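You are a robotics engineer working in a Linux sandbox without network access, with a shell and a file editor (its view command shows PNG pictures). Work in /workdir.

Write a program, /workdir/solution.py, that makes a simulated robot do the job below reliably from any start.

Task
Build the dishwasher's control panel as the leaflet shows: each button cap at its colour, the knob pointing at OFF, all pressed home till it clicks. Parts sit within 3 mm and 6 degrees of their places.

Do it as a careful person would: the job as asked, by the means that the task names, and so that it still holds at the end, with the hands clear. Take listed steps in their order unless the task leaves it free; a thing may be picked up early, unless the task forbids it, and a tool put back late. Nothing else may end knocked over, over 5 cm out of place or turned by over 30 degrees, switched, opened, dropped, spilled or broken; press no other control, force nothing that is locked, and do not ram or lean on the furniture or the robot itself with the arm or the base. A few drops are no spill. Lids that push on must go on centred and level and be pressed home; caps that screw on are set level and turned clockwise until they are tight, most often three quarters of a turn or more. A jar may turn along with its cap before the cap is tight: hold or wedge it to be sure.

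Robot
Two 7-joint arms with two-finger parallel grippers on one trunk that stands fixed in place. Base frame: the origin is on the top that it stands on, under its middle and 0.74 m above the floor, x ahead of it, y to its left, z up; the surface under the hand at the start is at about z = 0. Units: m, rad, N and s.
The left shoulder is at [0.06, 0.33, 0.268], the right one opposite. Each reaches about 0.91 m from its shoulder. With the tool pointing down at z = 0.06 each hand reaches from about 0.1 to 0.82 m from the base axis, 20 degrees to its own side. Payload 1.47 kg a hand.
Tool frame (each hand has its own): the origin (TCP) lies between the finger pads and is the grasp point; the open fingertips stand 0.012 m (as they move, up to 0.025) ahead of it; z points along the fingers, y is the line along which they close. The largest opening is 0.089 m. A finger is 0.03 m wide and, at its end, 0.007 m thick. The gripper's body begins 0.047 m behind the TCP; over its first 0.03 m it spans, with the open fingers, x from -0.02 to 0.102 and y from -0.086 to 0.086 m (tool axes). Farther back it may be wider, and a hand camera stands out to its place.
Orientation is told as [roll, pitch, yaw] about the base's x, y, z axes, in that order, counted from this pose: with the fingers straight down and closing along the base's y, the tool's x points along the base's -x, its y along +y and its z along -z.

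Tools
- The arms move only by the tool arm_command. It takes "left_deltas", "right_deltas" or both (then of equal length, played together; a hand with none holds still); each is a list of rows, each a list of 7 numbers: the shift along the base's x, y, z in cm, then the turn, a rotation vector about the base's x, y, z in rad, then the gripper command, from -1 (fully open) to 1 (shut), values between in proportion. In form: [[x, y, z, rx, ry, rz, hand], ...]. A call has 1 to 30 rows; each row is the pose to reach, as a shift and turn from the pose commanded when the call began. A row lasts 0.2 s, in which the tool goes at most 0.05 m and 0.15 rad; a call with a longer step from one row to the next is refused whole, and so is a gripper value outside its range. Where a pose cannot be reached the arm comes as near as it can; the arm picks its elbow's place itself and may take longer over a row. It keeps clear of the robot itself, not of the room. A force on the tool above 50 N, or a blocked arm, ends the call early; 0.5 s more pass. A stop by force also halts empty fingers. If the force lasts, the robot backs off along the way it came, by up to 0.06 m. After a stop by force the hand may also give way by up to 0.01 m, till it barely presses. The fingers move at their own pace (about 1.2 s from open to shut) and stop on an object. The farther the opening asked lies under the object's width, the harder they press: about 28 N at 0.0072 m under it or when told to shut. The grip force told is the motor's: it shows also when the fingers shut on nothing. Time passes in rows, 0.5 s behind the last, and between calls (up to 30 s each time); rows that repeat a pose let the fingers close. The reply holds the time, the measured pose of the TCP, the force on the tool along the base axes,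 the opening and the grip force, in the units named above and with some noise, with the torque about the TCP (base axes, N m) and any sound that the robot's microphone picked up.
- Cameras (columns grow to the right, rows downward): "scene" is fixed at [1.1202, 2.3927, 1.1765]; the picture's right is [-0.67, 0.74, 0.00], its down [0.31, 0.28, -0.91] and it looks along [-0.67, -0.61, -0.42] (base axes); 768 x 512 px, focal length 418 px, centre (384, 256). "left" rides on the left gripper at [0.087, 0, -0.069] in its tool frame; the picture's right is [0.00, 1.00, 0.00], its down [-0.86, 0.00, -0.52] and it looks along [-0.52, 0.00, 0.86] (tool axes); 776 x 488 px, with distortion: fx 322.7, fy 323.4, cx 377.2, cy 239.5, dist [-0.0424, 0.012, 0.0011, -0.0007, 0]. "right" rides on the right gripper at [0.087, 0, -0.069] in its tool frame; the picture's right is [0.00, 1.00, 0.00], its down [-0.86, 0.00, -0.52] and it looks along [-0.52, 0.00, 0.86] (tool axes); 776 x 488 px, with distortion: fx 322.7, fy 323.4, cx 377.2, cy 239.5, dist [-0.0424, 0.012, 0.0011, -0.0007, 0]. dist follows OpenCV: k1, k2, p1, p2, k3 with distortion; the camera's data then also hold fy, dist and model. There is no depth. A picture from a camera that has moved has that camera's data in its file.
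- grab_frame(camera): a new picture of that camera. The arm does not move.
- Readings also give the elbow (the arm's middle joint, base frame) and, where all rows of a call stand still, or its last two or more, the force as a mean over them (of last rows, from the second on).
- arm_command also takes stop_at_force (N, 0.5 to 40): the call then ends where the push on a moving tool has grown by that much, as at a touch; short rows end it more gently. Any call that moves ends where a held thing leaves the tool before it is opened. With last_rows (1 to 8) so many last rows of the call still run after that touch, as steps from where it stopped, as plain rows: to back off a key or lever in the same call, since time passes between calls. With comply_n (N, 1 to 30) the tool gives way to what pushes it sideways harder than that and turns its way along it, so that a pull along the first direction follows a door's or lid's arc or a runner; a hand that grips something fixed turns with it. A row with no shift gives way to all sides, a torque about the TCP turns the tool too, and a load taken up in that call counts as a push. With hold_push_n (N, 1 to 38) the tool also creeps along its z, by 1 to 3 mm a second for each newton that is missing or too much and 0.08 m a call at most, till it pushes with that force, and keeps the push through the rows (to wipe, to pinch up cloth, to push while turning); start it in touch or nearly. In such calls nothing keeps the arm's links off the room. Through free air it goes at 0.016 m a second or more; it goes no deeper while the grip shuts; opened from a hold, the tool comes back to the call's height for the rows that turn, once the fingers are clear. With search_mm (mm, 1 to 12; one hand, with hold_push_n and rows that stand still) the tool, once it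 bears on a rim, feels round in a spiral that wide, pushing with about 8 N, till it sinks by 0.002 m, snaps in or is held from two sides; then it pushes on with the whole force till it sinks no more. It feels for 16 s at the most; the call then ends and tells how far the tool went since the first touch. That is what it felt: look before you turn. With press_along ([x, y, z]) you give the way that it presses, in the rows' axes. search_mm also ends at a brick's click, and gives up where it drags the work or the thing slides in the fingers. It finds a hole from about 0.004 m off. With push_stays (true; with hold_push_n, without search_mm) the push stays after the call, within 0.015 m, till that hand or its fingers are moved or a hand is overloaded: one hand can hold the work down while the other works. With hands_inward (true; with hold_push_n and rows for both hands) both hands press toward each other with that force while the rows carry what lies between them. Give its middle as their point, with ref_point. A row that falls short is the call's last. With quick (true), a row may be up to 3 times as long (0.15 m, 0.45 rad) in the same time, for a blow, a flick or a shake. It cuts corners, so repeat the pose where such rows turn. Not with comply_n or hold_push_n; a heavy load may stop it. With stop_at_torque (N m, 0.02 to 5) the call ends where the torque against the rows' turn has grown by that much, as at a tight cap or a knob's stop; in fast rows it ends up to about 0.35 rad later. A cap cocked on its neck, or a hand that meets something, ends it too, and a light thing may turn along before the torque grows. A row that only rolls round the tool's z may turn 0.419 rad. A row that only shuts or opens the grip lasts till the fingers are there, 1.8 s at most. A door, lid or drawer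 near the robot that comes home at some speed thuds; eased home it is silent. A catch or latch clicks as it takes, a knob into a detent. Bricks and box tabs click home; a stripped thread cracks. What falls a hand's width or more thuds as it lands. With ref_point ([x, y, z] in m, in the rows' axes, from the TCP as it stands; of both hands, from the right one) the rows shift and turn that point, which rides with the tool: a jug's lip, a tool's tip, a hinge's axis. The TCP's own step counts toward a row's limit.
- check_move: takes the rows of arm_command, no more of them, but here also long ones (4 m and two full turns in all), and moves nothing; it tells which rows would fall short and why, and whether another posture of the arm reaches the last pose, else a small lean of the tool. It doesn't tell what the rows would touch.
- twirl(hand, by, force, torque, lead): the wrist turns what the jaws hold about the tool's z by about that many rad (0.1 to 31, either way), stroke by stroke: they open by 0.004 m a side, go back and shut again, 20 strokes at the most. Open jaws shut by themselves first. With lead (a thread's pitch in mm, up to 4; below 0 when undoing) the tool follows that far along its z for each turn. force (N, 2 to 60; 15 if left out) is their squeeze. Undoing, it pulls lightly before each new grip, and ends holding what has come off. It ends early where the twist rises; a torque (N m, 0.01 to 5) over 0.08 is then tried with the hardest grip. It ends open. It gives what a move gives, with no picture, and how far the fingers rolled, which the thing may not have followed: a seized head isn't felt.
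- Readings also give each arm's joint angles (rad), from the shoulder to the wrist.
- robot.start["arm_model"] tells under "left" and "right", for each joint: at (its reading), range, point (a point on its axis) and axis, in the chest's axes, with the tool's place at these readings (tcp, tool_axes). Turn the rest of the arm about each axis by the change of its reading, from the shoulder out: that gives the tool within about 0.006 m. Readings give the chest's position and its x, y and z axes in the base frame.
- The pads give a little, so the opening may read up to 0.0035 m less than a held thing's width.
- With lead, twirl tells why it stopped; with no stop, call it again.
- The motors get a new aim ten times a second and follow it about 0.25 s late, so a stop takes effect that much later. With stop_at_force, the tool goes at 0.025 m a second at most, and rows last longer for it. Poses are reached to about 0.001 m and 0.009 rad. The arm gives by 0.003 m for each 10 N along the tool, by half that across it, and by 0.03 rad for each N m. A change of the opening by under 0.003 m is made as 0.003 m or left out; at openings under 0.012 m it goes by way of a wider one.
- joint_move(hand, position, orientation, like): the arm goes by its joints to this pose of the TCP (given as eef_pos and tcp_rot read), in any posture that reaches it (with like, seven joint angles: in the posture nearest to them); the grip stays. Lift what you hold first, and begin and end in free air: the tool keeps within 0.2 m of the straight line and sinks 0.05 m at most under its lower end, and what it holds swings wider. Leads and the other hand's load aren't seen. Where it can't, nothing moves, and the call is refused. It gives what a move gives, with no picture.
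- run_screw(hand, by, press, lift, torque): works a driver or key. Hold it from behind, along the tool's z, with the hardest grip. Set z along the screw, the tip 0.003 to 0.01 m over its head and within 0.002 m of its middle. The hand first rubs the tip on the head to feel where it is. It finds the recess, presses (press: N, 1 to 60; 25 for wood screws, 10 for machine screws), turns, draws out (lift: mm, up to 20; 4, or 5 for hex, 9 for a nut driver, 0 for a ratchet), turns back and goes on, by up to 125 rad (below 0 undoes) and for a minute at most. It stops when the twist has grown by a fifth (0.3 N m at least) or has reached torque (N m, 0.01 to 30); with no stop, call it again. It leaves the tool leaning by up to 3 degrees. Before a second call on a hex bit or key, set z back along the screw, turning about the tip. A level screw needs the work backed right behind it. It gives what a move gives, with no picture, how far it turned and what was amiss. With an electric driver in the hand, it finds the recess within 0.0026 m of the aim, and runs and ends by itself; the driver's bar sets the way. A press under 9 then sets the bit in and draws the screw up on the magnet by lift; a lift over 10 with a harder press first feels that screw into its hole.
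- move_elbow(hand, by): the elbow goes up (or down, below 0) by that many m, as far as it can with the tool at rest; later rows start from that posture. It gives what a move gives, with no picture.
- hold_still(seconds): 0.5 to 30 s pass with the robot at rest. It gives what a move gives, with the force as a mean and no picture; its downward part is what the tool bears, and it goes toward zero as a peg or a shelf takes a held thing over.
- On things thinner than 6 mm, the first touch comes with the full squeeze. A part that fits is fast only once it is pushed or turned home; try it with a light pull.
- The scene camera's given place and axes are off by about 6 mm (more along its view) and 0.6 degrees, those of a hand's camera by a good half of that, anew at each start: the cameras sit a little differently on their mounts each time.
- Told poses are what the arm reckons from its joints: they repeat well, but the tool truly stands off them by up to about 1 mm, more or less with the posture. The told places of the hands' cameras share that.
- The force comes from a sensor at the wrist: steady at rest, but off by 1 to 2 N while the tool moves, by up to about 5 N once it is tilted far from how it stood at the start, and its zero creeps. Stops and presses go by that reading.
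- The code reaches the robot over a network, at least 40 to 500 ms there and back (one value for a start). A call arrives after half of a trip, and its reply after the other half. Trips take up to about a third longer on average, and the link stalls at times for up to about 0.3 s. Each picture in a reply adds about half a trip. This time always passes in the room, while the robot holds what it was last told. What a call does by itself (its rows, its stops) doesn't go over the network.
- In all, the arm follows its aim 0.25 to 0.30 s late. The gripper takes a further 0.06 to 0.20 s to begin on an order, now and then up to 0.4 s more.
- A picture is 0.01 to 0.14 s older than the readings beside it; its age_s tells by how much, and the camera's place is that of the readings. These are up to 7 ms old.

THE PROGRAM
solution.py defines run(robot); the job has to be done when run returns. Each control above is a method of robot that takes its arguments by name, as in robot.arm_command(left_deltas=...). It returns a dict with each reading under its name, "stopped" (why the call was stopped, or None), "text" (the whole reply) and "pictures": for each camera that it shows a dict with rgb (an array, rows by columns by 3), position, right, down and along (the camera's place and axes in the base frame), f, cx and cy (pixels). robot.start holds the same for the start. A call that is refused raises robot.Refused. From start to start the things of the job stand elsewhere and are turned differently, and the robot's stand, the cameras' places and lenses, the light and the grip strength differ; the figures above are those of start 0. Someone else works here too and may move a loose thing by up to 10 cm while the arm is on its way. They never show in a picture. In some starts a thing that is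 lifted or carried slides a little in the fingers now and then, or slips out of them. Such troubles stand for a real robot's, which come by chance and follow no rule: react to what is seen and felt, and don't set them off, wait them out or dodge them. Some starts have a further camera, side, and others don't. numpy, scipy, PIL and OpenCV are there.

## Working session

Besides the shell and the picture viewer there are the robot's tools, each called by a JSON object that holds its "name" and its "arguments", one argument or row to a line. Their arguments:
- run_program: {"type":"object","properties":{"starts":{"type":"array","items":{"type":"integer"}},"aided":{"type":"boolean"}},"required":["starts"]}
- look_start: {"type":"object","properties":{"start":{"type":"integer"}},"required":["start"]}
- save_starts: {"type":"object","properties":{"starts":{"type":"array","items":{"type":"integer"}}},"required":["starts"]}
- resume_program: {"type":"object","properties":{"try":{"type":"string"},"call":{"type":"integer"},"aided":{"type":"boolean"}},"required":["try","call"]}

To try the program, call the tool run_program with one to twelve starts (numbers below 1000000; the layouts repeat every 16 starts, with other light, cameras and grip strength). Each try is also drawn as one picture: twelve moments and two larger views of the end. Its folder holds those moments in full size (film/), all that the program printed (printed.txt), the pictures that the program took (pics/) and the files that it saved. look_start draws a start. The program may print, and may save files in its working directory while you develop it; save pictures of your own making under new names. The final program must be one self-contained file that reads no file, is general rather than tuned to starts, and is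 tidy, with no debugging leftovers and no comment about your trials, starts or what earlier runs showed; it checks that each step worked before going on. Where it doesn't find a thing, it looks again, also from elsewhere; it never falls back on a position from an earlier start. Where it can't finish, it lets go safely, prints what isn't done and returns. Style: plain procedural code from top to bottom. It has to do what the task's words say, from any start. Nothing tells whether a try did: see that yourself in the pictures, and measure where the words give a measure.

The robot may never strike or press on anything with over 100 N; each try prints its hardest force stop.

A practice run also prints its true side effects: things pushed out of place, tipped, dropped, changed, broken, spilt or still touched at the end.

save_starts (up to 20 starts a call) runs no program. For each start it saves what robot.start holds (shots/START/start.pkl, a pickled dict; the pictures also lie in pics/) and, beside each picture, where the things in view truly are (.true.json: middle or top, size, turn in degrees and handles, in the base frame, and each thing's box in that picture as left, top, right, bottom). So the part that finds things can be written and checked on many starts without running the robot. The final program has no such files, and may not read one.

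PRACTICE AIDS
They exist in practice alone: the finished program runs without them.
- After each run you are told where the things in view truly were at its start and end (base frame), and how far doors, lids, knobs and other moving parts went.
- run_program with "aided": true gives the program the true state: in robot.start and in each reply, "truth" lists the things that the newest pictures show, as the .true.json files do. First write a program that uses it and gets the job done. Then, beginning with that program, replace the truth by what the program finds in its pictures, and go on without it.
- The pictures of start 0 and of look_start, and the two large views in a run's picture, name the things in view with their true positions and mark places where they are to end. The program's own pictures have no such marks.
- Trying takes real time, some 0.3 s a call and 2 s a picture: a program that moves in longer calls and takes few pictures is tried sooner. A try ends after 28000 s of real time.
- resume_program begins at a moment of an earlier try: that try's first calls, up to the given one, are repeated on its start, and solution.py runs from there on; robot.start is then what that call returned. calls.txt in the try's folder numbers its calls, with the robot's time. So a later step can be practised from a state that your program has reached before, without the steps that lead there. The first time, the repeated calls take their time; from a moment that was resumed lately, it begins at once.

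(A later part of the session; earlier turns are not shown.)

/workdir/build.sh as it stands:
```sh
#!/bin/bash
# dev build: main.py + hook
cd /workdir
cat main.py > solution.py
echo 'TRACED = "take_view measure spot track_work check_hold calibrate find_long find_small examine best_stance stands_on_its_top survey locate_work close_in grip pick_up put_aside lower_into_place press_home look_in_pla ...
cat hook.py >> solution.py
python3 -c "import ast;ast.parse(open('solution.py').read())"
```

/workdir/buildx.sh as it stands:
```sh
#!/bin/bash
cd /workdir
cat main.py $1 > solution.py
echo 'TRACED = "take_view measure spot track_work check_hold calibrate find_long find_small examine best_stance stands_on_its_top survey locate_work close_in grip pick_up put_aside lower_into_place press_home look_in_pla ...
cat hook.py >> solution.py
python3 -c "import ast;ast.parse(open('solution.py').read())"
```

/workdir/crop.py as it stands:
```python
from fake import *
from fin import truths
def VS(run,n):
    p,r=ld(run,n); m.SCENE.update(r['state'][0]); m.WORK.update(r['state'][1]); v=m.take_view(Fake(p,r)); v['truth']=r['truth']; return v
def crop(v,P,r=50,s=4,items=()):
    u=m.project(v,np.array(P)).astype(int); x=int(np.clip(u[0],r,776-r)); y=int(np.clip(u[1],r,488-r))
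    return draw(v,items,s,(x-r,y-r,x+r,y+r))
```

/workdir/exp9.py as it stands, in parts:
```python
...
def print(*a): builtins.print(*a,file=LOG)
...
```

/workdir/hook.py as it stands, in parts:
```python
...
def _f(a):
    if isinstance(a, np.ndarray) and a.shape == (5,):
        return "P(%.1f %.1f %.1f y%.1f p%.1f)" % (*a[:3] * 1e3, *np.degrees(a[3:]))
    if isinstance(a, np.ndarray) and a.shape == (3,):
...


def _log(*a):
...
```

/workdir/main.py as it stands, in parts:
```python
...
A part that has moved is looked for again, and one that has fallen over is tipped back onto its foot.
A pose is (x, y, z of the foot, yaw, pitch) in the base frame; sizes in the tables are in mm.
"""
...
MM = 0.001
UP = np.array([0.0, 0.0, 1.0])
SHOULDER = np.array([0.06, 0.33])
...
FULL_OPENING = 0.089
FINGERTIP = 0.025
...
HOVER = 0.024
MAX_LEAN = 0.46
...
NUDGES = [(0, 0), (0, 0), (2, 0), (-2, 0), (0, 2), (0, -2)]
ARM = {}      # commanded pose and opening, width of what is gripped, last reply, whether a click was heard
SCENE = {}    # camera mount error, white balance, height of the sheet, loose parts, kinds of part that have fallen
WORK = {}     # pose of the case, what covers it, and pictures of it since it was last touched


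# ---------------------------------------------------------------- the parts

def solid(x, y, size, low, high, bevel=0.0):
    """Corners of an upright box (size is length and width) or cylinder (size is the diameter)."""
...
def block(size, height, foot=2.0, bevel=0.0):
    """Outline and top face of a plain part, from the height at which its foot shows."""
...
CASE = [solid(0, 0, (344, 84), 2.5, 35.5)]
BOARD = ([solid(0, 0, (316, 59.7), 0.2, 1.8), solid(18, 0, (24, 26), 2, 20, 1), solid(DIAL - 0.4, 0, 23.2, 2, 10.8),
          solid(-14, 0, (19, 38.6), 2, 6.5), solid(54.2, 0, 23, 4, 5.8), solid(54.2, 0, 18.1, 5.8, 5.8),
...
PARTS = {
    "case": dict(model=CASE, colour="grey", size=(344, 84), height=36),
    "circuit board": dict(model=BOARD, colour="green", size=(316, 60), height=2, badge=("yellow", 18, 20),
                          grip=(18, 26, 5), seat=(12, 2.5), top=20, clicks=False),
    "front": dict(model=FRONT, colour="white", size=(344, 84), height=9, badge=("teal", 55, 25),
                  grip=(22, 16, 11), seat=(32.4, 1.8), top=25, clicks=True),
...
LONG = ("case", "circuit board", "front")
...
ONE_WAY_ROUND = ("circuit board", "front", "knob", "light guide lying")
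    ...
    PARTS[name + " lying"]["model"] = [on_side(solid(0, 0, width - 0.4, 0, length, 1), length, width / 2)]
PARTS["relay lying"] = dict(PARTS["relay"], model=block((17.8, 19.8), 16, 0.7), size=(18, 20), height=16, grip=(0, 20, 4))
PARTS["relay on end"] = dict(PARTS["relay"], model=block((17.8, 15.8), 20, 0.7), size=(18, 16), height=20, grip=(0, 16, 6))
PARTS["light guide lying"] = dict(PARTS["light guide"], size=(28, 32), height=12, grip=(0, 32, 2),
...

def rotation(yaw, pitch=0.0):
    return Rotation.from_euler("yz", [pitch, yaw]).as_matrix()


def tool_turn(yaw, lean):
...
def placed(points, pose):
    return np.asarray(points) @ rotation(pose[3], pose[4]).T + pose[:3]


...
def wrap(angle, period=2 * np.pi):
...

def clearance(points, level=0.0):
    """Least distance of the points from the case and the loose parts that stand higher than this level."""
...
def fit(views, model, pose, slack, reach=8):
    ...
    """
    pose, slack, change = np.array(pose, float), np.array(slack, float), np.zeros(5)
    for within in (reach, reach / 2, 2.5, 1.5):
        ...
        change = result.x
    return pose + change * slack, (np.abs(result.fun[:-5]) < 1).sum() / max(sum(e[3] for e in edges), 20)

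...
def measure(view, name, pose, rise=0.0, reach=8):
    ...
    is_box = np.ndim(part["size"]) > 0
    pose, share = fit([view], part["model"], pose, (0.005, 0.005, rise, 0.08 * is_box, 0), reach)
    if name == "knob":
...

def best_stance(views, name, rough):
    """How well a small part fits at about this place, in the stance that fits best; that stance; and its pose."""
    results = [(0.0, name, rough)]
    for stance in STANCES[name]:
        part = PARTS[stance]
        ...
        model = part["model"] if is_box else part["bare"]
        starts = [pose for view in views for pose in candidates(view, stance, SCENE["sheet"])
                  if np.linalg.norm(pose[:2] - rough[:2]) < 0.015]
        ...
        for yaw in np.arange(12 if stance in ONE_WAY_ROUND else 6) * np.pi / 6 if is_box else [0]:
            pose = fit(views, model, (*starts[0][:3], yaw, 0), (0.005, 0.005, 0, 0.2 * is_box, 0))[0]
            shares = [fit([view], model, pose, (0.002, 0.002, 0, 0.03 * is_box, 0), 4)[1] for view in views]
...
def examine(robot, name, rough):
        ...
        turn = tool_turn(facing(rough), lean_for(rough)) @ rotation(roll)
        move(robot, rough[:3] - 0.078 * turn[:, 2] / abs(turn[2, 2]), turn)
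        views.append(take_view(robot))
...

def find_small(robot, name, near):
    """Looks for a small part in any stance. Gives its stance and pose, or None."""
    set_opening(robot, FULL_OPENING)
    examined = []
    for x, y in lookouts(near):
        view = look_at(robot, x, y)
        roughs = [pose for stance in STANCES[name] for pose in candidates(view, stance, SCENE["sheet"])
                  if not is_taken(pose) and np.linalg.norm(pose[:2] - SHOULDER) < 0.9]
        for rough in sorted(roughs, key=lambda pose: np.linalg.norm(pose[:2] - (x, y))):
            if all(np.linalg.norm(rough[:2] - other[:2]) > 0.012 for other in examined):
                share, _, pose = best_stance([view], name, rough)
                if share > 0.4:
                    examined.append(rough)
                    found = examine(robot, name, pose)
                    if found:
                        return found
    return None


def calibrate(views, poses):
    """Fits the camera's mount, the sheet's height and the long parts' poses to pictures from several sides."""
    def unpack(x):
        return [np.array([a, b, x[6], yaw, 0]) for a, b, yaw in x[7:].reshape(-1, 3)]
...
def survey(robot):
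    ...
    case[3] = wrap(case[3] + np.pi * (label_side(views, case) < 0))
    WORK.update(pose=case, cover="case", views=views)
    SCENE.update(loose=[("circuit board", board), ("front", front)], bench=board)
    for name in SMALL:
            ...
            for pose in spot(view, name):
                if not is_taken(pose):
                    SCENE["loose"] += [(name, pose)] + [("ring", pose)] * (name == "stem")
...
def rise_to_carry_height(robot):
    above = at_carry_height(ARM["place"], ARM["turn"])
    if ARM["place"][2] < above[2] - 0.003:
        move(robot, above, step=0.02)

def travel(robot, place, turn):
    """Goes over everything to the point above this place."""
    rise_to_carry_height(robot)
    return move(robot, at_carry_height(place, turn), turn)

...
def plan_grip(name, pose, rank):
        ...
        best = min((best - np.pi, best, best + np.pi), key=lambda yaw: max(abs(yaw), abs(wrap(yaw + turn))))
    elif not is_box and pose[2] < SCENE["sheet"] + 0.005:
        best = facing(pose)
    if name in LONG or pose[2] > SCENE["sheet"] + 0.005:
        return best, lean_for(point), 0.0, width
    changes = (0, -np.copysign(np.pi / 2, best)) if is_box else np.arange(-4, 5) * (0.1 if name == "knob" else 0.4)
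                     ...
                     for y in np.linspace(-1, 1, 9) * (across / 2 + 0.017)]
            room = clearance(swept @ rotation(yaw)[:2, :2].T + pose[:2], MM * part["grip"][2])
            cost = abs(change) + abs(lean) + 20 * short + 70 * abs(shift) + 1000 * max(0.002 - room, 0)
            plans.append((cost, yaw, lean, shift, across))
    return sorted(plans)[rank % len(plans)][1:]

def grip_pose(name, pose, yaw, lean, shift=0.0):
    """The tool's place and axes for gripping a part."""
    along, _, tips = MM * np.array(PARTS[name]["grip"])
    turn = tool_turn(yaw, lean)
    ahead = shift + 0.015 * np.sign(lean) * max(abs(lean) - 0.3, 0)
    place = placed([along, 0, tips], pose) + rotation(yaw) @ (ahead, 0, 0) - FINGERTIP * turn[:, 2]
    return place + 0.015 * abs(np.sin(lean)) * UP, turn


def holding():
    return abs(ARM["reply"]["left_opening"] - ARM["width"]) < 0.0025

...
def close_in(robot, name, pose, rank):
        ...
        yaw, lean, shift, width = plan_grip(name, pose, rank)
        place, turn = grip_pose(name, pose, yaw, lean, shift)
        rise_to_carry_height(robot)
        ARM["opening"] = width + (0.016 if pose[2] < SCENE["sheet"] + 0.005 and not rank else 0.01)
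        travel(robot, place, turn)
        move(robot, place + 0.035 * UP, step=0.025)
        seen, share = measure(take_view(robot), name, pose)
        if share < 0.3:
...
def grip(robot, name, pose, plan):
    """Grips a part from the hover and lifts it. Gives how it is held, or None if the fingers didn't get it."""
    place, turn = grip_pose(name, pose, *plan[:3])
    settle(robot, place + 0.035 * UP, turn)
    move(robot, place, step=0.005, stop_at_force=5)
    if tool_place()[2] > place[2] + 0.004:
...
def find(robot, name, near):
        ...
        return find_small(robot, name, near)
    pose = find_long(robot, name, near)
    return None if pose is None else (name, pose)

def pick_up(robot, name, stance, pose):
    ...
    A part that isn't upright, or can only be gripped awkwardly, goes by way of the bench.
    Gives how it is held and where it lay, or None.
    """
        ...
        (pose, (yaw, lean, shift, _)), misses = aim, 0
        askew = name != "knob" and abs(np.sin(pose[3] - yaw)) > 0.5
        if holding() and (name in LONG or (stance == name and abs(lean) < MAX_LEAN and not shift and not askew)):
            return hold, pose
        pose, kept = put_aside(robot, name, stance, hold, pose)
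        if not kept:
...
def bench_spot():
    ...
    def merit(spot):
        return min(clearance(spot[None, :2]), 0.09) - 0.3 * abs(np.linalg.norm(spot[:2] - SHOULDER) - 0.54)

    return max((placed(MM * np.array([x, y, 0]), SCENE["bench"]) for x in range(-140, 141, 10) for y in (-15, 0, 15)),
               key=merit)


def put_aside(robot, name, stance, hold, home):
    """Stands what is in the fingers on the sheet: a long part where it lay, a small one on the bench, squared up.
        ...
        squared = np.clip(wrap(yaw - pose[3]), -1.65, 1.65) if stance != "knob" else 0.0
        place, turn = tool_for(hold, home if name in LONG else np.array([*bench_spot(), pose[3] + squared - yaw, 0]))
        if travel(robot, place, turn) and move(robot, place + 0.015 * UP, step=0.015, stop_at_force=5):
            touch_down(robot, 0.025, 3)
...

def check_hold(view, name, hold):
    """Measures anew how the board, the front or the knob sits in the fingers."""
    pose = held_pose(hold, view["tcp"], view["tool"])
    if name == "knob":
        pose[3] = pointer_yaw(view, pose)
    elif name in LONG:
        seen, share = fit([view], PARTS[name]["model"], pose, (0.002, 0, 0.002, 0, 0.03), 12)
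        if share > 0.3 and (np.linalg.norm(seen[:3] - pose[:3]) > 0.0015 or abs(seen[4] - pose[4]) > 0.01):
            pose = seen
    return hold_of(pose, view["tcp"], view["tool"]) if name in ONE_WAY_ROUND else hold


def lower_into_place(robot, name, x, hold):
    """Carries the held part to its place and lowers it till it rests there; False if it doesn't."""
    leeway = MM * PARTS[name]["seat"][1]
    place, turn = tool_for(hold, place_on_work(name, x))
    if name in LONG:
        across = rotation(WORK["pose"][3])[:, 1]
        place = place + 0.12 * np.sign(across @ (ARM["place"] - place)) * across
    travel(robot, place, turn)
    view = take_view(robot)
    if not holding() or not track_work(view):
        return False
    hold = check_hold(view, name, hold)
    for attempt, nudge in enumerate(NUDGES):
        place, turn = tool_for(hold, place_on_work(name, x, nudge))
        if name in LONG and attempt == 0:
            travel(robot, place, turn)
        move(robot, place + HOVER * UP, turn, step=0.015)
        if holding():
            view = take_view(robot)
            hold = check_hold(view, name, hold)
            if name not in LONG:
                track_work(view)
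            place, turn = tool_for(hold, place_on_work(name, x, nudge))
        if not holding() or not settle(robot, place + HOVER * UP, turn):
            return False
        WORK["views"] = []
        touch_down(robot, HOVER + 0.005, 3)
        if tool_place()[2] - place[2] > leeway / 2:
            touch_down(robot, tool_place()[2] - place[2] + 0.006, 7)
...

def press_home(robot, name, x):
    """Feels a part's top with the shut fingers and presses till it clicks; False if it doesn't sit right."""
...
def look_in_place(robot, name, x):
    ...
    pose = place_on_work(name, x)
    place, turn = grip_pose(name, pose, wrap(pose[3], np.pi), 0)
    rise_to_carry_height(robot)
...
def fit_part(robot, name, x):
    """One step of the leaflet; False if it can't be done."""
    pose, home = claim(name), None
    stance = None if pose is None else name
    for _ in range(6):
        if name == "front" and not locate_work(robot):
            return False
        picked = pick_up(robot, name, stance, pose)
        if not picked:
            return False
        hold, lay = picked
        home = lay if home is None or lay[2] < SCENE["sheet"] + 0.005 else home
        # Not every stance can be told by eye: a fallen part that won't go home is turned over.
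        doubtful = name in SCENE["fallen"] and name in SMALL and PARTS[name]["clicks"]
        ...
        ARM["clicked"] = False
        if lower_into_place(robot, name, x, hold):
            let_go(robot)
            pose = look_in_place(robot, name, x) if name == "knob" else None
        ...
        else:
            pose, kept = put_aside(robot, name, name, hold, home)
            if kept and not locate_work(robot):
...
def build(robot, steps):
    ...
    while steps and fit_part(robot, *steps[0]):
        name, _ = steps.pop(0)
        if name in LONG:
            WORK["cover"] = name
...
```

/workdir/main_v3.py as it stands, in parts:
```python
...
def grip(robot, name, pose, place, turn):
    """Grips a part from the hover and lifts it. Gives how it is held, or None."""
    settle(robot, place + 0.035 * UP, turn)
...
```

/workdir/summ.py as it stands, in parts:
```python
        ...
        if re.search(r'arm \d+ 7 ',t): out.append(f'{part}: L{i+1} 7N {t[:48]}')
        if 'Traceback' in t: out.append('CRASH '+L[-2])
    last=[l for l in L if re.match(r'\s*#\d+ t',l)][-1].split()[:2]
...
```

```bash
cd /workdir && python3 - <<'EOF'
import pickle,numpy as np
R=pickle.load(open('t24.pkl','rb'))
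for r in R:
    if r[2]=='stem' and abs(r[4])>1.5: print(r[:2],np.round(r[3:],2))
EOF
cat > edit3.py <<'EOF'
s = open('main.py').read()
def rep(a, b):
    global s
    assert s.count(a) == 1, (s.count(a), a)
    s = s.replace(a, b)
def between(a, b, new):
    global s
    i = s.index(a); j = s.index(b, i) if b else len(s)
    s = s[:i] + new + s[j:]
rep('A pose is (x, y, z of the foot, yaw, pitch) in the base frame; sizes in the tables are in mm.',
    'A pose is (x, y, z of the foot, yaw, pitch and, where it matters, roll) in the base frame; the tables are in mm.')
rep('WORK = {}     # pose of the case, what covers it, and pictures of it since it was last touched',
    'WORK = {}     # pose of the case, what covers it, the solids built so far, pictures since it was last touched')
rep('''BOARD = (''', '''WALLS = [solid(x, y, size, 0, 36) for x, y, size in
         ((0, -41, (344, 2)), (0, 41, (344, 2)), (-171, 0, (2, 84)), (171, 0, (2, 84)))]
BOARD = (''')
rep('''def rotation(yaw, pitch=0.0):
    return Rotation.from_euler("yz", [pitch, yaw]).as_matrix()''', '''def rotation(yaw, pitch=0.0, roll=0.0):
    return Rotation.from_euler("xyz", [roll, pitch, yaw]).as_matrix()''')
s = s.replace('rotation(pose[3], pose[4])', 'rotation(*pose[3:])')
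rep('np.array(slack, float), np.zeros(5)', 'np.array(slack, float), np.zeros(len(slack))')
rep('(np.abs(result.fun[:-5]) < 1)', '(np.abs(result.fun[:-len(slack)]) < 1)')
rep('''(0.005, 0.005, rise, 0.08 * is_box, 0), reach)''', '''(0.005, 0.005, rise, 0.08 * is_box, 0, 0)[:len(pose)], reach)''')
between('def clearance(', '\n\n# ------', '''def is_raised(pose):
    return pose[2] > SCENE["sheet"] + 0.005


def gaps(points, level, taper=0.3):
    """Distances of the points from each thing that stands higher than this level, less room for the fingers' taper."""
    local = (points - WORK["pose"][:2]) @ rotation(WORK["pose"][3])[:2, :2]
    things = [(gap_to(points, name, pose), MM * PARTS[name]["height"]) for name, pose in SCENE["loose"]]
    for corners in WORK["solids"]:
        low, high = corners.min(0), corners.max(0)
        things.append((np.linalg.norm(local - np.clip(local, low[:2], high[:2]), axis=1), high[2]))
    return np.array([1.0] + [gap.min() - taper * (top - level) for gap, top in things if top > level])


def is_free(pose):
    """Whether a part that is being looked for could be at this place, on the sheet or on the work."""
    point = pose[None, :2]
    on_work = gap_to(point, "case", WORK["pose"])[0] < 0.003
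    if is_raised(pose):
        return on_work and gaps(point, pose[2] - SCENE["sheet"] + 0.01, 0).min() > 0.002
    return not on_work and all(gap_to(point, name, at)[0] > 0.003 for name, at in SCENE["loose"] if name != "ring")
''')
rep('if not is_taken(pose):', 'if is_free(pose):')
rep('WORK.update(pose=case, cover="case", views=views)', 'WORK.update(pose=case, cover="case", solids=list(WALLS), views=views)')
rep('''def best_stance(''', '''def blob_middle(view, colour, point):
    """The middle of the patch of this colour that is largest, and near where this point shows."""
    _, _, stats, middles = cv2.connectedComponentsWithStats(colours(view)[colour].astype(np.uint8))
    merit = stats[1:, cv2.CC_STAT_AREA] / (np.linalg.norm(middles[1:] - project(view, point), axis=1) + 60)
    return middles[1 + merit.argmax()] if len(merit) else project(view, point)


def find_askew(robot, name, near):
    """Measures a long part that has fallen and may lie tilted: first its handle, then its outline. Its pose or None."""
    colour, _, top = PARTS[name]["badge"]
    handle = PARTS[name]["model"][1].mean(0) * (1, 1, 0) + MM * (top - 9) * UP
    guess = placed(handle, near)
    set_opening(robot, FULL_OPENING)
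    views = [look_from(robot, np.array([guess[0], guess[1] + 0.12 * side, 0.26]), 1.4 * side, 0) for side in (-1, 1)]
    pixels = [blob_middle(view, colour, guess) for view in views]
    point = least_squares(lambda p: np.ravel([project(view, p) for view in views]) - np.ravel(pixels), guess).x
    starts = [(near[3] + yaw, 0, roll) for yaw in np.arange(-3, 4) * 0.07 for roll in np.arange(-2, 3) * 0.25]
    slack = (0.004, 0.004, 0.004, 0.05, 0.06, 0.15)
    pose, share = max((fit(views, PARTS[name]["model"], (*(point - rotation(*turn) @ handle), *turn), slack, 10)
                       for turn in starts), key=lambda result: result[1])
    return pose if share > 0.3 else None


def best_stance(''')
rep('''        starts = [pose for view in views for pose in candidates(view, stance, SCENE["sheet"])''',
    '''        starts = [pose for view in views for pose in candidates(view, stance, rough[2])''')
rep('''(*starts[0][:3], yaw, 0), (0.005, 0.005, 0, 0.2 * is_box, 0))[0]''', '''(*starts[0][:3], yaw, 0), (0.005, 0.005, rise, 0.2 * is_box, 0))[0]''')
rep('''    results = [(0.0, name, rough)]
''', '''    results, rise = [(0.0, name, rough)], 0.002 * (is_raised(rough) and len(views) > 1)
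''')
between('def find_small(', 'def calibrate(', '''def find_small(robot, name, near):
    """Looks for a small part in any stance; if it has fallen, also on the work. Gives its stance and pose, or None."""
    levels, examined = [SCENE["sheet"]], []
    if name in SCENE["fallen"]:
        levels.append(SCENE["sheet"] + cover_height() + MM * PARTS[WORK["cover"]]["height"])
    set_opening(robot, FULL_OPENING)
    for x, y in lookouts(near):
        view = look_at(robot, x, y)
        roughs = [pose for z in levels for stance in STANCES[name] for pose in candidates(view, stance, z)
                  if is_free(pose) and np.linalg.norm(pose[:2] - SHOULDER) < 0.9]
        for rough in sorted(roughs, key=lambda pose: np.linalg.norm(pose[:2] - (x, y))):
            if all(np.linalg.norm(rough[:3] - other[:3]) > 0.012 for other in examined):
                share, _, pose = best_stance([view], name, rough)
                if share > 0.4:
                    examined.append(rough)
                    found = examine(robot, name, pose)
                    if found:
                        return found
    return None


''')
rep('''        move(robot, rough[:3] - 0.078 * turn[:, 2] / abs(turn[2, 2]), turn)''', '''        move(robot, rough[:3] - 0.078 * turn[:, 2] / abs(turn[2, 2]), turn)''')
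rep('''    """Goes over everything to the point above this place."""
    rise_to_carry_height(robot)
    return move(robot, at_carry_height(place, turn), turn)''', '''    """Goes over everything to the point above this place; False if it was stopped."""
    return rise_to_carry_height(robot) and move(robot, np.maximum(at_carry_height(place, turn), place), turn)''')
rep('''    if ARM["place"][2] < above[2] - 0.003:
        move(robot, above, step=0.02)''', '''    return ARM["place"][2] > above[2] - 0.003 or move(robot, above, step=0.02)''')
rep('''    elif not is_box and pose[2] < SCENE["sheet"] + 0.005:
        best = facing(pose)
    if name in LONG or pose[2] > SCENE["sheet"] + 0.005:
''', '''    elif not is_box:
        best = wrap(WORK["pose"][3], np.pi) if is_raised(pose) else facing(pose)
    if name in LONG:
''')
rep('''            room = clearance(swept @ rotation(yaw)[:2, :2].T + pose[:2], MM * part["grip"][2])
            cost = abs(change) + abs(lean) + 20 * short + 70 * abs(shift) + 1000 * max(0.002 - room, 0)
''', '''            room = gaps(swept @ rotation(yaw)[:2, :2].T + pose[:2], pose[2] - SCENE["sheet"] + MM * part["grip"][2])
            cost = abs(change) + abs(lean) + 20 * short + 70 * abs(shift) + 500 * np.maximum(0.001 - room, 0).sum()
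''')
between('def grip_pose(', 'def holding(', '''def grip_pose(name, pose, yaw, lean, shift=0.0):
    """The tool's place and axes for gripping a part, and the place above it from which the hand goes down."""
    along, _, tips = MM * np.array(PARTS[name]["grip"])
    tilt = rotation(*pose[3:]) @ rotation(pose[3]).T
    turn = tilt @ tool_turn(yaw, lean)
    offset = (shift + 0.015 * np.sign(lean) * max(abs(lean) - 0.3, 0), 0, 0.015 * abs(np.sin(lean)))
    place = placed([along, 0, tips], pose) + tilt @ rotation(yaw) @ offset - FINGERTIP * turn[:, 2]
    return place, turn, place + 0.035 * tilt[:, 2]


''')
rep('''        place, turn = grip_pose(name, pose, yaw, lean, shift)
        rise_to_carry_height(robot)
        ARM["opening"] = width + (0.016 if pose[2] < SCENE["sheet"] + 0.005 and not rank else 0.01)
        travel(robot, place, turn)
        move(robot, place + 0.035 * UP, step=0.025)
''', '''        _, turn, hover = grip_pose(name, pose, yaw, lean, shift)
        rise_to_carry_height(robot)
        ARM["opening"] = width + (0.01 if is_raised(pose) or rank else 0.016)
        travel(robot, hover, turn)
        move(robot, hover, step=0.025)
''')
rep('''    place, turn = grip_pose(name, pose, *plan[:3])
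    settle(robot, place + 0.035 * UP, turn)
''', '''    place, turn, hover = grip_pose(name, pose, *plan[:3])
    settle(robot, hover, turn)
''')
rep('''    place, turn = grip_pose(name, pose, wrap(pose[3], np.pi), 0)''', '''    place, turn, _ = grip_pose(name, pose, wrap(pose[3], np.pi), 0)''')
rep('''    pose = find_long(robot, name, near)
    return None''', '''    pose = find_askew(robot, name, near) if name in SCENE["fallen"] else None
    pose = find_long(robot, name, near) if pose is None else pose
    return None''')
rep('''        askew = name != "knob" and abs(np.sin(pose[3] - yaw)) > 0.5
        if holding() and (name in LONG or (stance == name and abs(lean) < MAX_LEAN and not shift and not askew)):
''', '''        awkward = (shift or abs(lean) > MAX_LEAN or (name != "knob" and abs(np.sin(pose[3] - yaw)) > 0.5)
                   or (is_raised(pose) and name in SCENE["fallen"]))
        if holding() and (name in LONG or (stance == name and not awkward)):
''')
rep('min(clearance(spot[None, :2]), 0.09)', 'min(gaps(spot[None, :2], 0).min(), 0.09)')
between('def check_hold(', 'def press_home(', '''def check_hold(view, name, hold):
    """Measures anew how a part sits in the fingers, in which it may have slid or turned."""
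    pose, is_long = held_pose(hold, view["tcp"], view["tool"]), name in LONG
    slack = (0.002 * is_long, 0, 0.002, 0, 0.03 * is_long)
    fits = [fit([view], PARTS[name]["model"], pose - (0, 0, slide, 0, 0), slack, 12) for slide in (0, 0.004, 0.008, 0.012)]
    seen, share = max(fits, key=lambda result: result[1] + 0.05 * (result is fits[0]))
    has_slid = np.linalg.norm(seen[:3] - pose[:3]) > 0.0015 or abs(seen[4] - pose[4]) > 0.01
    if has_slid and share > (0.3 if is_long else 0.6):
        pose = seen
    if name == "knob":
        pose[3] = pointer_yaw(view, pose)
    return hold_of(pose, view["tcp"], view["tool"])


def lower_into_place(robot, name, x, hold):
    """Carries the held part to its place and lowers it till it rests there. Gives whether it does, and how it is held."""
    leeway = MM * PARTS[name]["seat"][1]
    place, turn = tool_for(hold, place_on_work(name, x))
    if name in LONG:
        across = rotation(WORK["pose"][3])[:, 1]
        place = place + 0.12 * np.sign(across @ (ARM["place"] - place) + 1e-6) * across
    if not travel(robot, place, turn) or not holding():
        return False, hold
    view = take_view(robot)
    hold = check_hold(view, name, hold)
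    if not track_work(view):
        return False, hold
    for attempt, nudge in enumerate(NUDGES):
        place, turn = tool_for(hold, place_on_work(name, x, nudge))
        if name in LONG and attempt == 0:
            travel(robot, place, turn)
        if not holding() or not move(robot, place + HOVER * UP, turn, step=0.015) or not holding():
            break
        view = take_view(robot)
        hold = check_hold(view, name, hold)
        if name not in LONG:
            track_work(view)
        place, turn = tool_for(hold, place_on_work(name, x, nudge))
        if not settle(robot, place + HOVER * UP, turn) or not holding():
            break
        WORK["views"] = []
        touch_down(robot, HOVER + 0.005, 3)
        if holding() and tool_place()[2] - place[2] > leeway / 2:
            touch_down(robot, tool_place()[2] - place[2] + 0.006, 7)
        if not holding() or tool_place()[2] - place[2] < leeway:
            return holding(), hold
        move(robot, np.array([*ARM["place"][:2], place[2] + HOVER]), step=0.008)
    return False, hold


''')
rep('''    pose, home = claim(name), None
    stance = None if pose is None else name
    for _ in range(6):
        if name == "front" and not locate_work(robot):
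            return False
''', '''    if name == "front" and not locate_work(robot):
        return False
    pose, home = claim(name), None
    stance = None if pose is None else name
    for _ in range(6):
''')
rep('''home = lay if home is None or lay[2] < SCENE["sheet"] + 0.005 else home''', '''home = lay if home is None else home''')
rep('''        if lower_into_place(robot, name, x, hold):
''', '''        rests, hold = lower_into_place(robot, name, x, hold)
        if rests:
''')
rep('''        name, _ = steps.pop(0)
''', '''        name, x = steps.pop(0)
        WORK["solids"] += [corners + MM * np.array([x, 0, PARTS[name]["seat"][0]]) for corners in PARTS[name]["model"]]
''')
open('main.py', 'w').write(s)
EOF
python3 edit3.py && python3 -c "import main" && grep -n 'sheet"\] + 0.005\|clearance\|is_taken' main.py; awk 'length>122' main.py
```

```text
('start36', 'v24') [  0.53 -11.99   0.     0.03   0.27   0.22  -0.04]
('start36', 'v28') [  0.74 -17.97   0.     0.08   0.26   0.1    0.72]
('start36', 'v31') [  0.42 -12.47   0.    -0.     0.38   0.3    2.7 ]
('start37', 'v28') [  0.97 -11.22   0.    -0.25   0.43   0.3    1.55]
('start38', 'v27') [ -0.47 -15.96   0.     0.     0.4    0.35   0.84]
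('start38', 'v28') [  0.03 -11.14   0.     0.02   0.36   0.35   0.83]
('start38', 'v30') [  0.5  -10.99   0.    -0.02   0.48   0.45   1.13]
('start38', 'v31') [  0.8  -10.79   0.    -0.05   0.41   0.3    0.98]
('start39', 'v33') [ -0.73 -12.1    0.     0.13   0.38   0.2    1.2 ]
('start40', 'v24') [ 0.58 -8.14  0.    0.01  0.41  0.09  1.48]
('start40', 'v25') [-0.03  2.46  0.   -0.02  0.38  0.38  2.46]
('start40', 'v28') [ -0.24 -11.42   0.    -0.11   0.37   0.33   0.82]
('start41', 'v33') [  0.55 -11.68   0.    -0.05   0.35   0.1    3.03]
('start42', 'v24') [ 0.1  -7.48  0.   -0.02  0.38  0.19  2.8 ]
('start42', 'v25') [-0.7   3.7   0.   -0.    0.35  0.35  3.7 ]
('start42', 'v31') [-0.63  4.26  0.    0.11  0.45  0.45  4.26]
('start45', 'v24') [  0.08 -13.66   0.     0.21   0.4    0.36  -0.59]
('start45', 'v25') [ -0.82 -13.81   0.     0.2    0.39   0.36  -0.04]
('start48', 'v37') [-0.81  2.07  0.   -0.04  0.29  0.29  2.07]
('start48', 'v38') [ 0.07  2.77  0.   -0.11  0.38  0.33  2.64]
('start25', 'v38') [-0.62  2.09  0.    0.04  0.3   0.3   2.09]
('start25', 'v39') [-4.200e-01 -1.426e+01  0.000e+00  1.000e-02  3.200e-01  2.500e-01
  2.900e-01]
('start25', 'v44') [-0.53 -9.55  0.   -0.01  0.32  0.24  1.85]
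('start25', 'v45') [-0.63 -9.36  0.   -0.03  0.4   0.33  2.06]
('start47', 'v24') [ -0.29 -12.66   0.     0.07   0.35   0.3   -0.16]
('start47', 'v25') [ -0.28 -12.56   0.     0.07   0.35   0.14   0.89]
('start47', 'v27') [-1.400e+00 -1.946e+01  0.000e+00  1.000e-02  4.700e-01  3.500e-01
  7.800e-01]
('start47', 'v30') [ -1.06 -14.06   0.     0.07   0.32   0.23   0.47]
('start47', 'v31') [ -0.86 -13.19   0.    -0.02   0.46   0.32   0.03]
('start48', 'v24') [ 0.58  2.34  0.   -0.07  0.3   0.3   2.34]
('start48', 'v30') [ 0.68  2.61  0.   -0.1   0.5   0.5   2.61]
('start48', 'v31') [ 0.48  2.81  0.   -0.13  0.6   0.55  2.81]
173:    return pose[2] > SCENE["sheet"] + 0.005
399:        if z < SCENE["sheet"] + 0.005:
PARTS["relay on end"] = dict(PARTS["relay"], model=block((17.8, 15.8), 20, 0.7), size=(18, 16), height=20, grip=(0, 16, 6))
    fits = [fit([view], PARTS[name]["model"], pose - (0, 0, slide, 0, 0), slack, 12) for slide in (0, 0.004, 0.008, 0.012)]
```

```bash
cd /workdir && cat > ed.py <<'EOF'
s = open('main.py').read()
def rep(a, b, n=1):
    global s
    assert s.count(a) == n, (s.count(a), a)
    s = s.replace(a, b)
def between(a, b, new):
    global s
    i = s.index(a); j = s.index(b, i) if b else len(s)
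    s = s[:i] + new + s[j:]
def save():
    open('main.py', 'w').write(s)
EOF
python3 - <<'EOF'
from ed import *
between('def check_hold(', 'def lower_into_place(', '''def check_hold(view, name, hold):
    """Measures anew how a part sits in the fingers, in which it may have slid or turned."""
    pose, is_long = held_pose(hold, view["tcp"], view["tool"]), name in LONG
    slack = (0.002 * is_long, 0, 0.002, 0, 0.03 * is_long)
    fits = [fit([view], PARTS[name]["model"], pose - (0, 0, MM * slide, 0, 0), slack, 12) for slide in (0, 4, 8, 12)]
    seen, share = max(fits, key=lambda result: result[1] + 0.05 * (result is fits[0]))
    differs = np.linalg.norm(seen[:3] - pose[:3]) > 0.0015 or abs(seen[4] - pose[4]) > 0.01
    has_slid = differs and share > (0.3 if is_long else 0.65)
    pose = seen if has_slid else pose
    if name == "knob":
        pose[3] = pointer_yaw(view, pose)
    return hold_of(pose, view["tcp"], view["tool"]) if has_slid or name in ONE_WAY_ROUND else hold


''')
rep('SCENE.update(loose=[("circuit board", board), ("front", front)], bench=board)', '''SCENE["homes"] = {"circuit board": board, "front": front}
    SCENE["loose"] = list(SCENE["homes"].items())''')
rep('''    return max((placed(MM * np.array([x, y, 0]), SCENE["bench"]) for x in range(-140, 141, 10) for y in (-15, 0, 15)),
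               key=merit)''', '''    spots = MM * np.array([(x, y, 0) for x in range(-140, 141, 10) for y in (-15, 0, 15)])
    return max(placed(spots, SCENE["homes"]["circuit board"]), key=merit)''')
rep('def put_aside(robot, name, stance, hold, home):', 'def put_aside(robot, name, stance, hold):')
rep('''        place, turn = tool_for(hold, home if name in LONG else np.array([*bench_spot(), pose[3] + squared - yaw, 0]))
''', '''        pose = SCENE["homes"][name] if name in LONG else np.array([*bench_spot(), pose[3] + squared - yaw, 0])
        place, turn = tool_for(hold, pose)
''')
rep('put_aside(robot, name, stance, hold, pose)', 'put_aside(robot, name, stance, hold)')
rep('put_aside(robot, name, name, hold, home)', 'put_aside(robot, name, name, hold)')
rep('''    Gives how it is held and where it lay, or None.''', '''    Gives how it is held, or None.''')
rep('''            return hold, pose
''', '''            return hold
''')
rep('''    pose, home = claim(name), None
''', '''    pose = claim(name)
''')
rep('''        picked = pick_up(robot, name, stance, pose)
        if not picked:
            return False
        hold, lay = picked
        home = lay if home is None else home
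''', '''        hold = pick_up(robot, name, stance, pose)
        if not hold:
            return False
''')
rep('''PARTS["relay on end"] = dict(PARTS["relay"], model=block((17.8, 15.8), 20, 0.7), size=(18, 16), height=20, grip=(0, 16, 6))''',
'''PARTS["relay on end"] = dict(PARTS["relay"], model=block((17.8, 15.8), 20, 0.7), size=(18, 16), height=20,
                             grip=(0, 16, 6))''')
rep('''model=block((17.8, 19.8), 16, 0.7), size=(18, 20), height=16, grip=(0, 20, 4))''', '''model=block((17.8, 19.8), 16, 0.7), size=(18, 20), height=16,
                            grip=(0, 20, 4))''')
save()
EOF
sed -i 's/find_long find_small/find_long find_askew find_small/' build.sh buildx.sh
sed -i 's/isinstance(a, np.ndarray) and a.shape == (5,):/isinstance(a, np.ndarray) and a.shape in ((5,), (6,)):/; s/return "P(%.1f %.1f %.1f y%.1f p%.1f)" % (\*a\[:3\] \* 1e3, \*np.degrees(a\[3:\]))/return "P(%.1f %.1f %.1f y%.1f p%.1f" % (*a[:3] * 1e3, *np.degrees(a[3:5])) + (" r%.1f)" % np.degrees(a[5]) if len(a) > 5 else ")")/' hook.py && sed -n 10,14p hook.py
cat > t25.py <<'EOF'
from crop import *
import time
vs=[VS('015_start29',n) for n in ('v12','v13','v23','v24','v29','v30','v31','v32','v33')]
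for v in vs: print(v['tcp'])
for pair in ((0,1),(4,5),(6,7),(7,8),(5,8)):
    it=iter([vs[i] for i in pair])
    m.look_from=lambda *a: next(it); m.set_opening=lambda *a:None
    f0=m.fit; sh=[]
    def f(*a,**k):
        r=f0(*a,**k); sh.append(r[1]); return r
    m.fit=f; t=time.time()
    p=m.find_askew(None,'circuit board',np.array([.5306,.1856,.0088,0,0])); m.fit=f0
    print(pair,None if p is None else (p[:3]*1e3,np.degrees(p[3:])),np.sort(sh)[::-1][:8],time.time()-t)
EOF
python3 t25.py
```

```text
def _f(a):
    if isinstance(a, np.ndarray) and a.shape in ((5,), (6,)):
        return "P(%.1f %.1f %.1f y%.1f p%.1f" % (*a[:3] * 1e3, *np.degrees(a[3:5])) + (" r%.1f)" % np.degrees(a[5]) if len(a) > 5 else ")")
    if isinstance(a, np.ndarray) and a.shape == (3,):
        return "(%.1f %.1f %.1f)" % tuple(a * 1e3)
[0.51 0.19 0.25]
[0.45 0.2  0.26]
[0.51 0.19 0.25]
[0.45 0.2  0.26]
[0.56 0.19 0.07]
[0.51 0.19 0.25]
[0.45 0.2  0.26]
[0.29 0.2  0.27]
[0.66 0.2  0.23]
(0, 1) (array([531.44, 186.97,  32.27]), array([-3.8 ,  0.94, 22.52])) [0.76 0.76 0.76 0.76 0.76 0.76 0.76 0.75] 2.416918992996216
(4, 5) (array([531.97, 186.88,  32.57]), array([-3.87,  0.88, 22.16])) [0.68 0.67 0.67 0.67 0.67 0.66 0.34 0.29] 2.338707685470581
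(6, 7) None [0. 0. 0. 0. 0. 0. 0. 0.] 1.0843167304992676
(7, 8) (array([-1330.04,   507.32, -3553.32]), array([ -1.45, -12.38,  97.57])) [0.43 0.43 0.42 0.42 0.42 0.42 0.42 0.42] 2.3191394805908203
(5, 8) (array([531.66, 186.82,  32.94]), array([-3.91,  0.34, 22.47])) [0.7  0.69 0.69 0.69 0.69 0.69 0.68 0.68] 2.1465213298797607
```

```bash
cd /workdir && python3 - <<'EOF'
from ed import *
rep('''    starts = [(near[3] + yaw, 0, roll)''', '''    if np.linalg.norm(point - guess) > 0.12:
        return None
    starts = [(near[3] + yaw, 0, roll)''')
save()
EOF
cat > exp11.py <<'EOF'


DROP = ("circuit board", "relay", "front", "knob")
FRACTION = (0.35, 1.15)
_lower, _fit, _INJ = lower_into_place, fit_part, {}


def lower_into_place(robot, name, x, hold):
    if name not in DROP or (name, x) in _INJ:
        return _lower(robot, name, x, hold)
    rng = _INJ.setdefault("rng", np.random.default_rng(int(abs(robot.start["pictures"]["scene"]["position"][0]) * 1e6)))
    f = _INJ[name, x] = rng.uniform(*FRACTION)
    place, turn = tool_for(hold, place_on_work(name, x))
    top, start = at_carry_height(place, turn), ARM["place"].copy()
    _log("INJECT", name, round(f, 2))
    if f < 1:
        move(robot, start + max(f - 0.25, 0) * (top - start), turn)
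        ARM["opening"] = ARM["width"] + 0.01
        move(robot, start + f * (top - start), turn, step=0.03)
    else:
        move(robot, top, turn)
        move(robot, top + (f - 1) * 5 * (place + HOVER * UP - top) + rng.normal(0, 0.002, 3))
        set_opening(robot, ARM["width"] + 0.01)
    set_opening(robot, 0)
    return False, hold


def fit_part(robot, name, x):
    done = _fit(robot, name, x)
    if not done:
        print("FAILED", name, x)
        withdraw(robot)
    return done or name not in LONG
EOF
./buildx.sh exp11.py && sed -i "s/if 'Traceback' in t/if t.startswith('INJECT'): out.append(t)\n        if 'Traceback' in t/" summ.py
```

```text
(no output)
```

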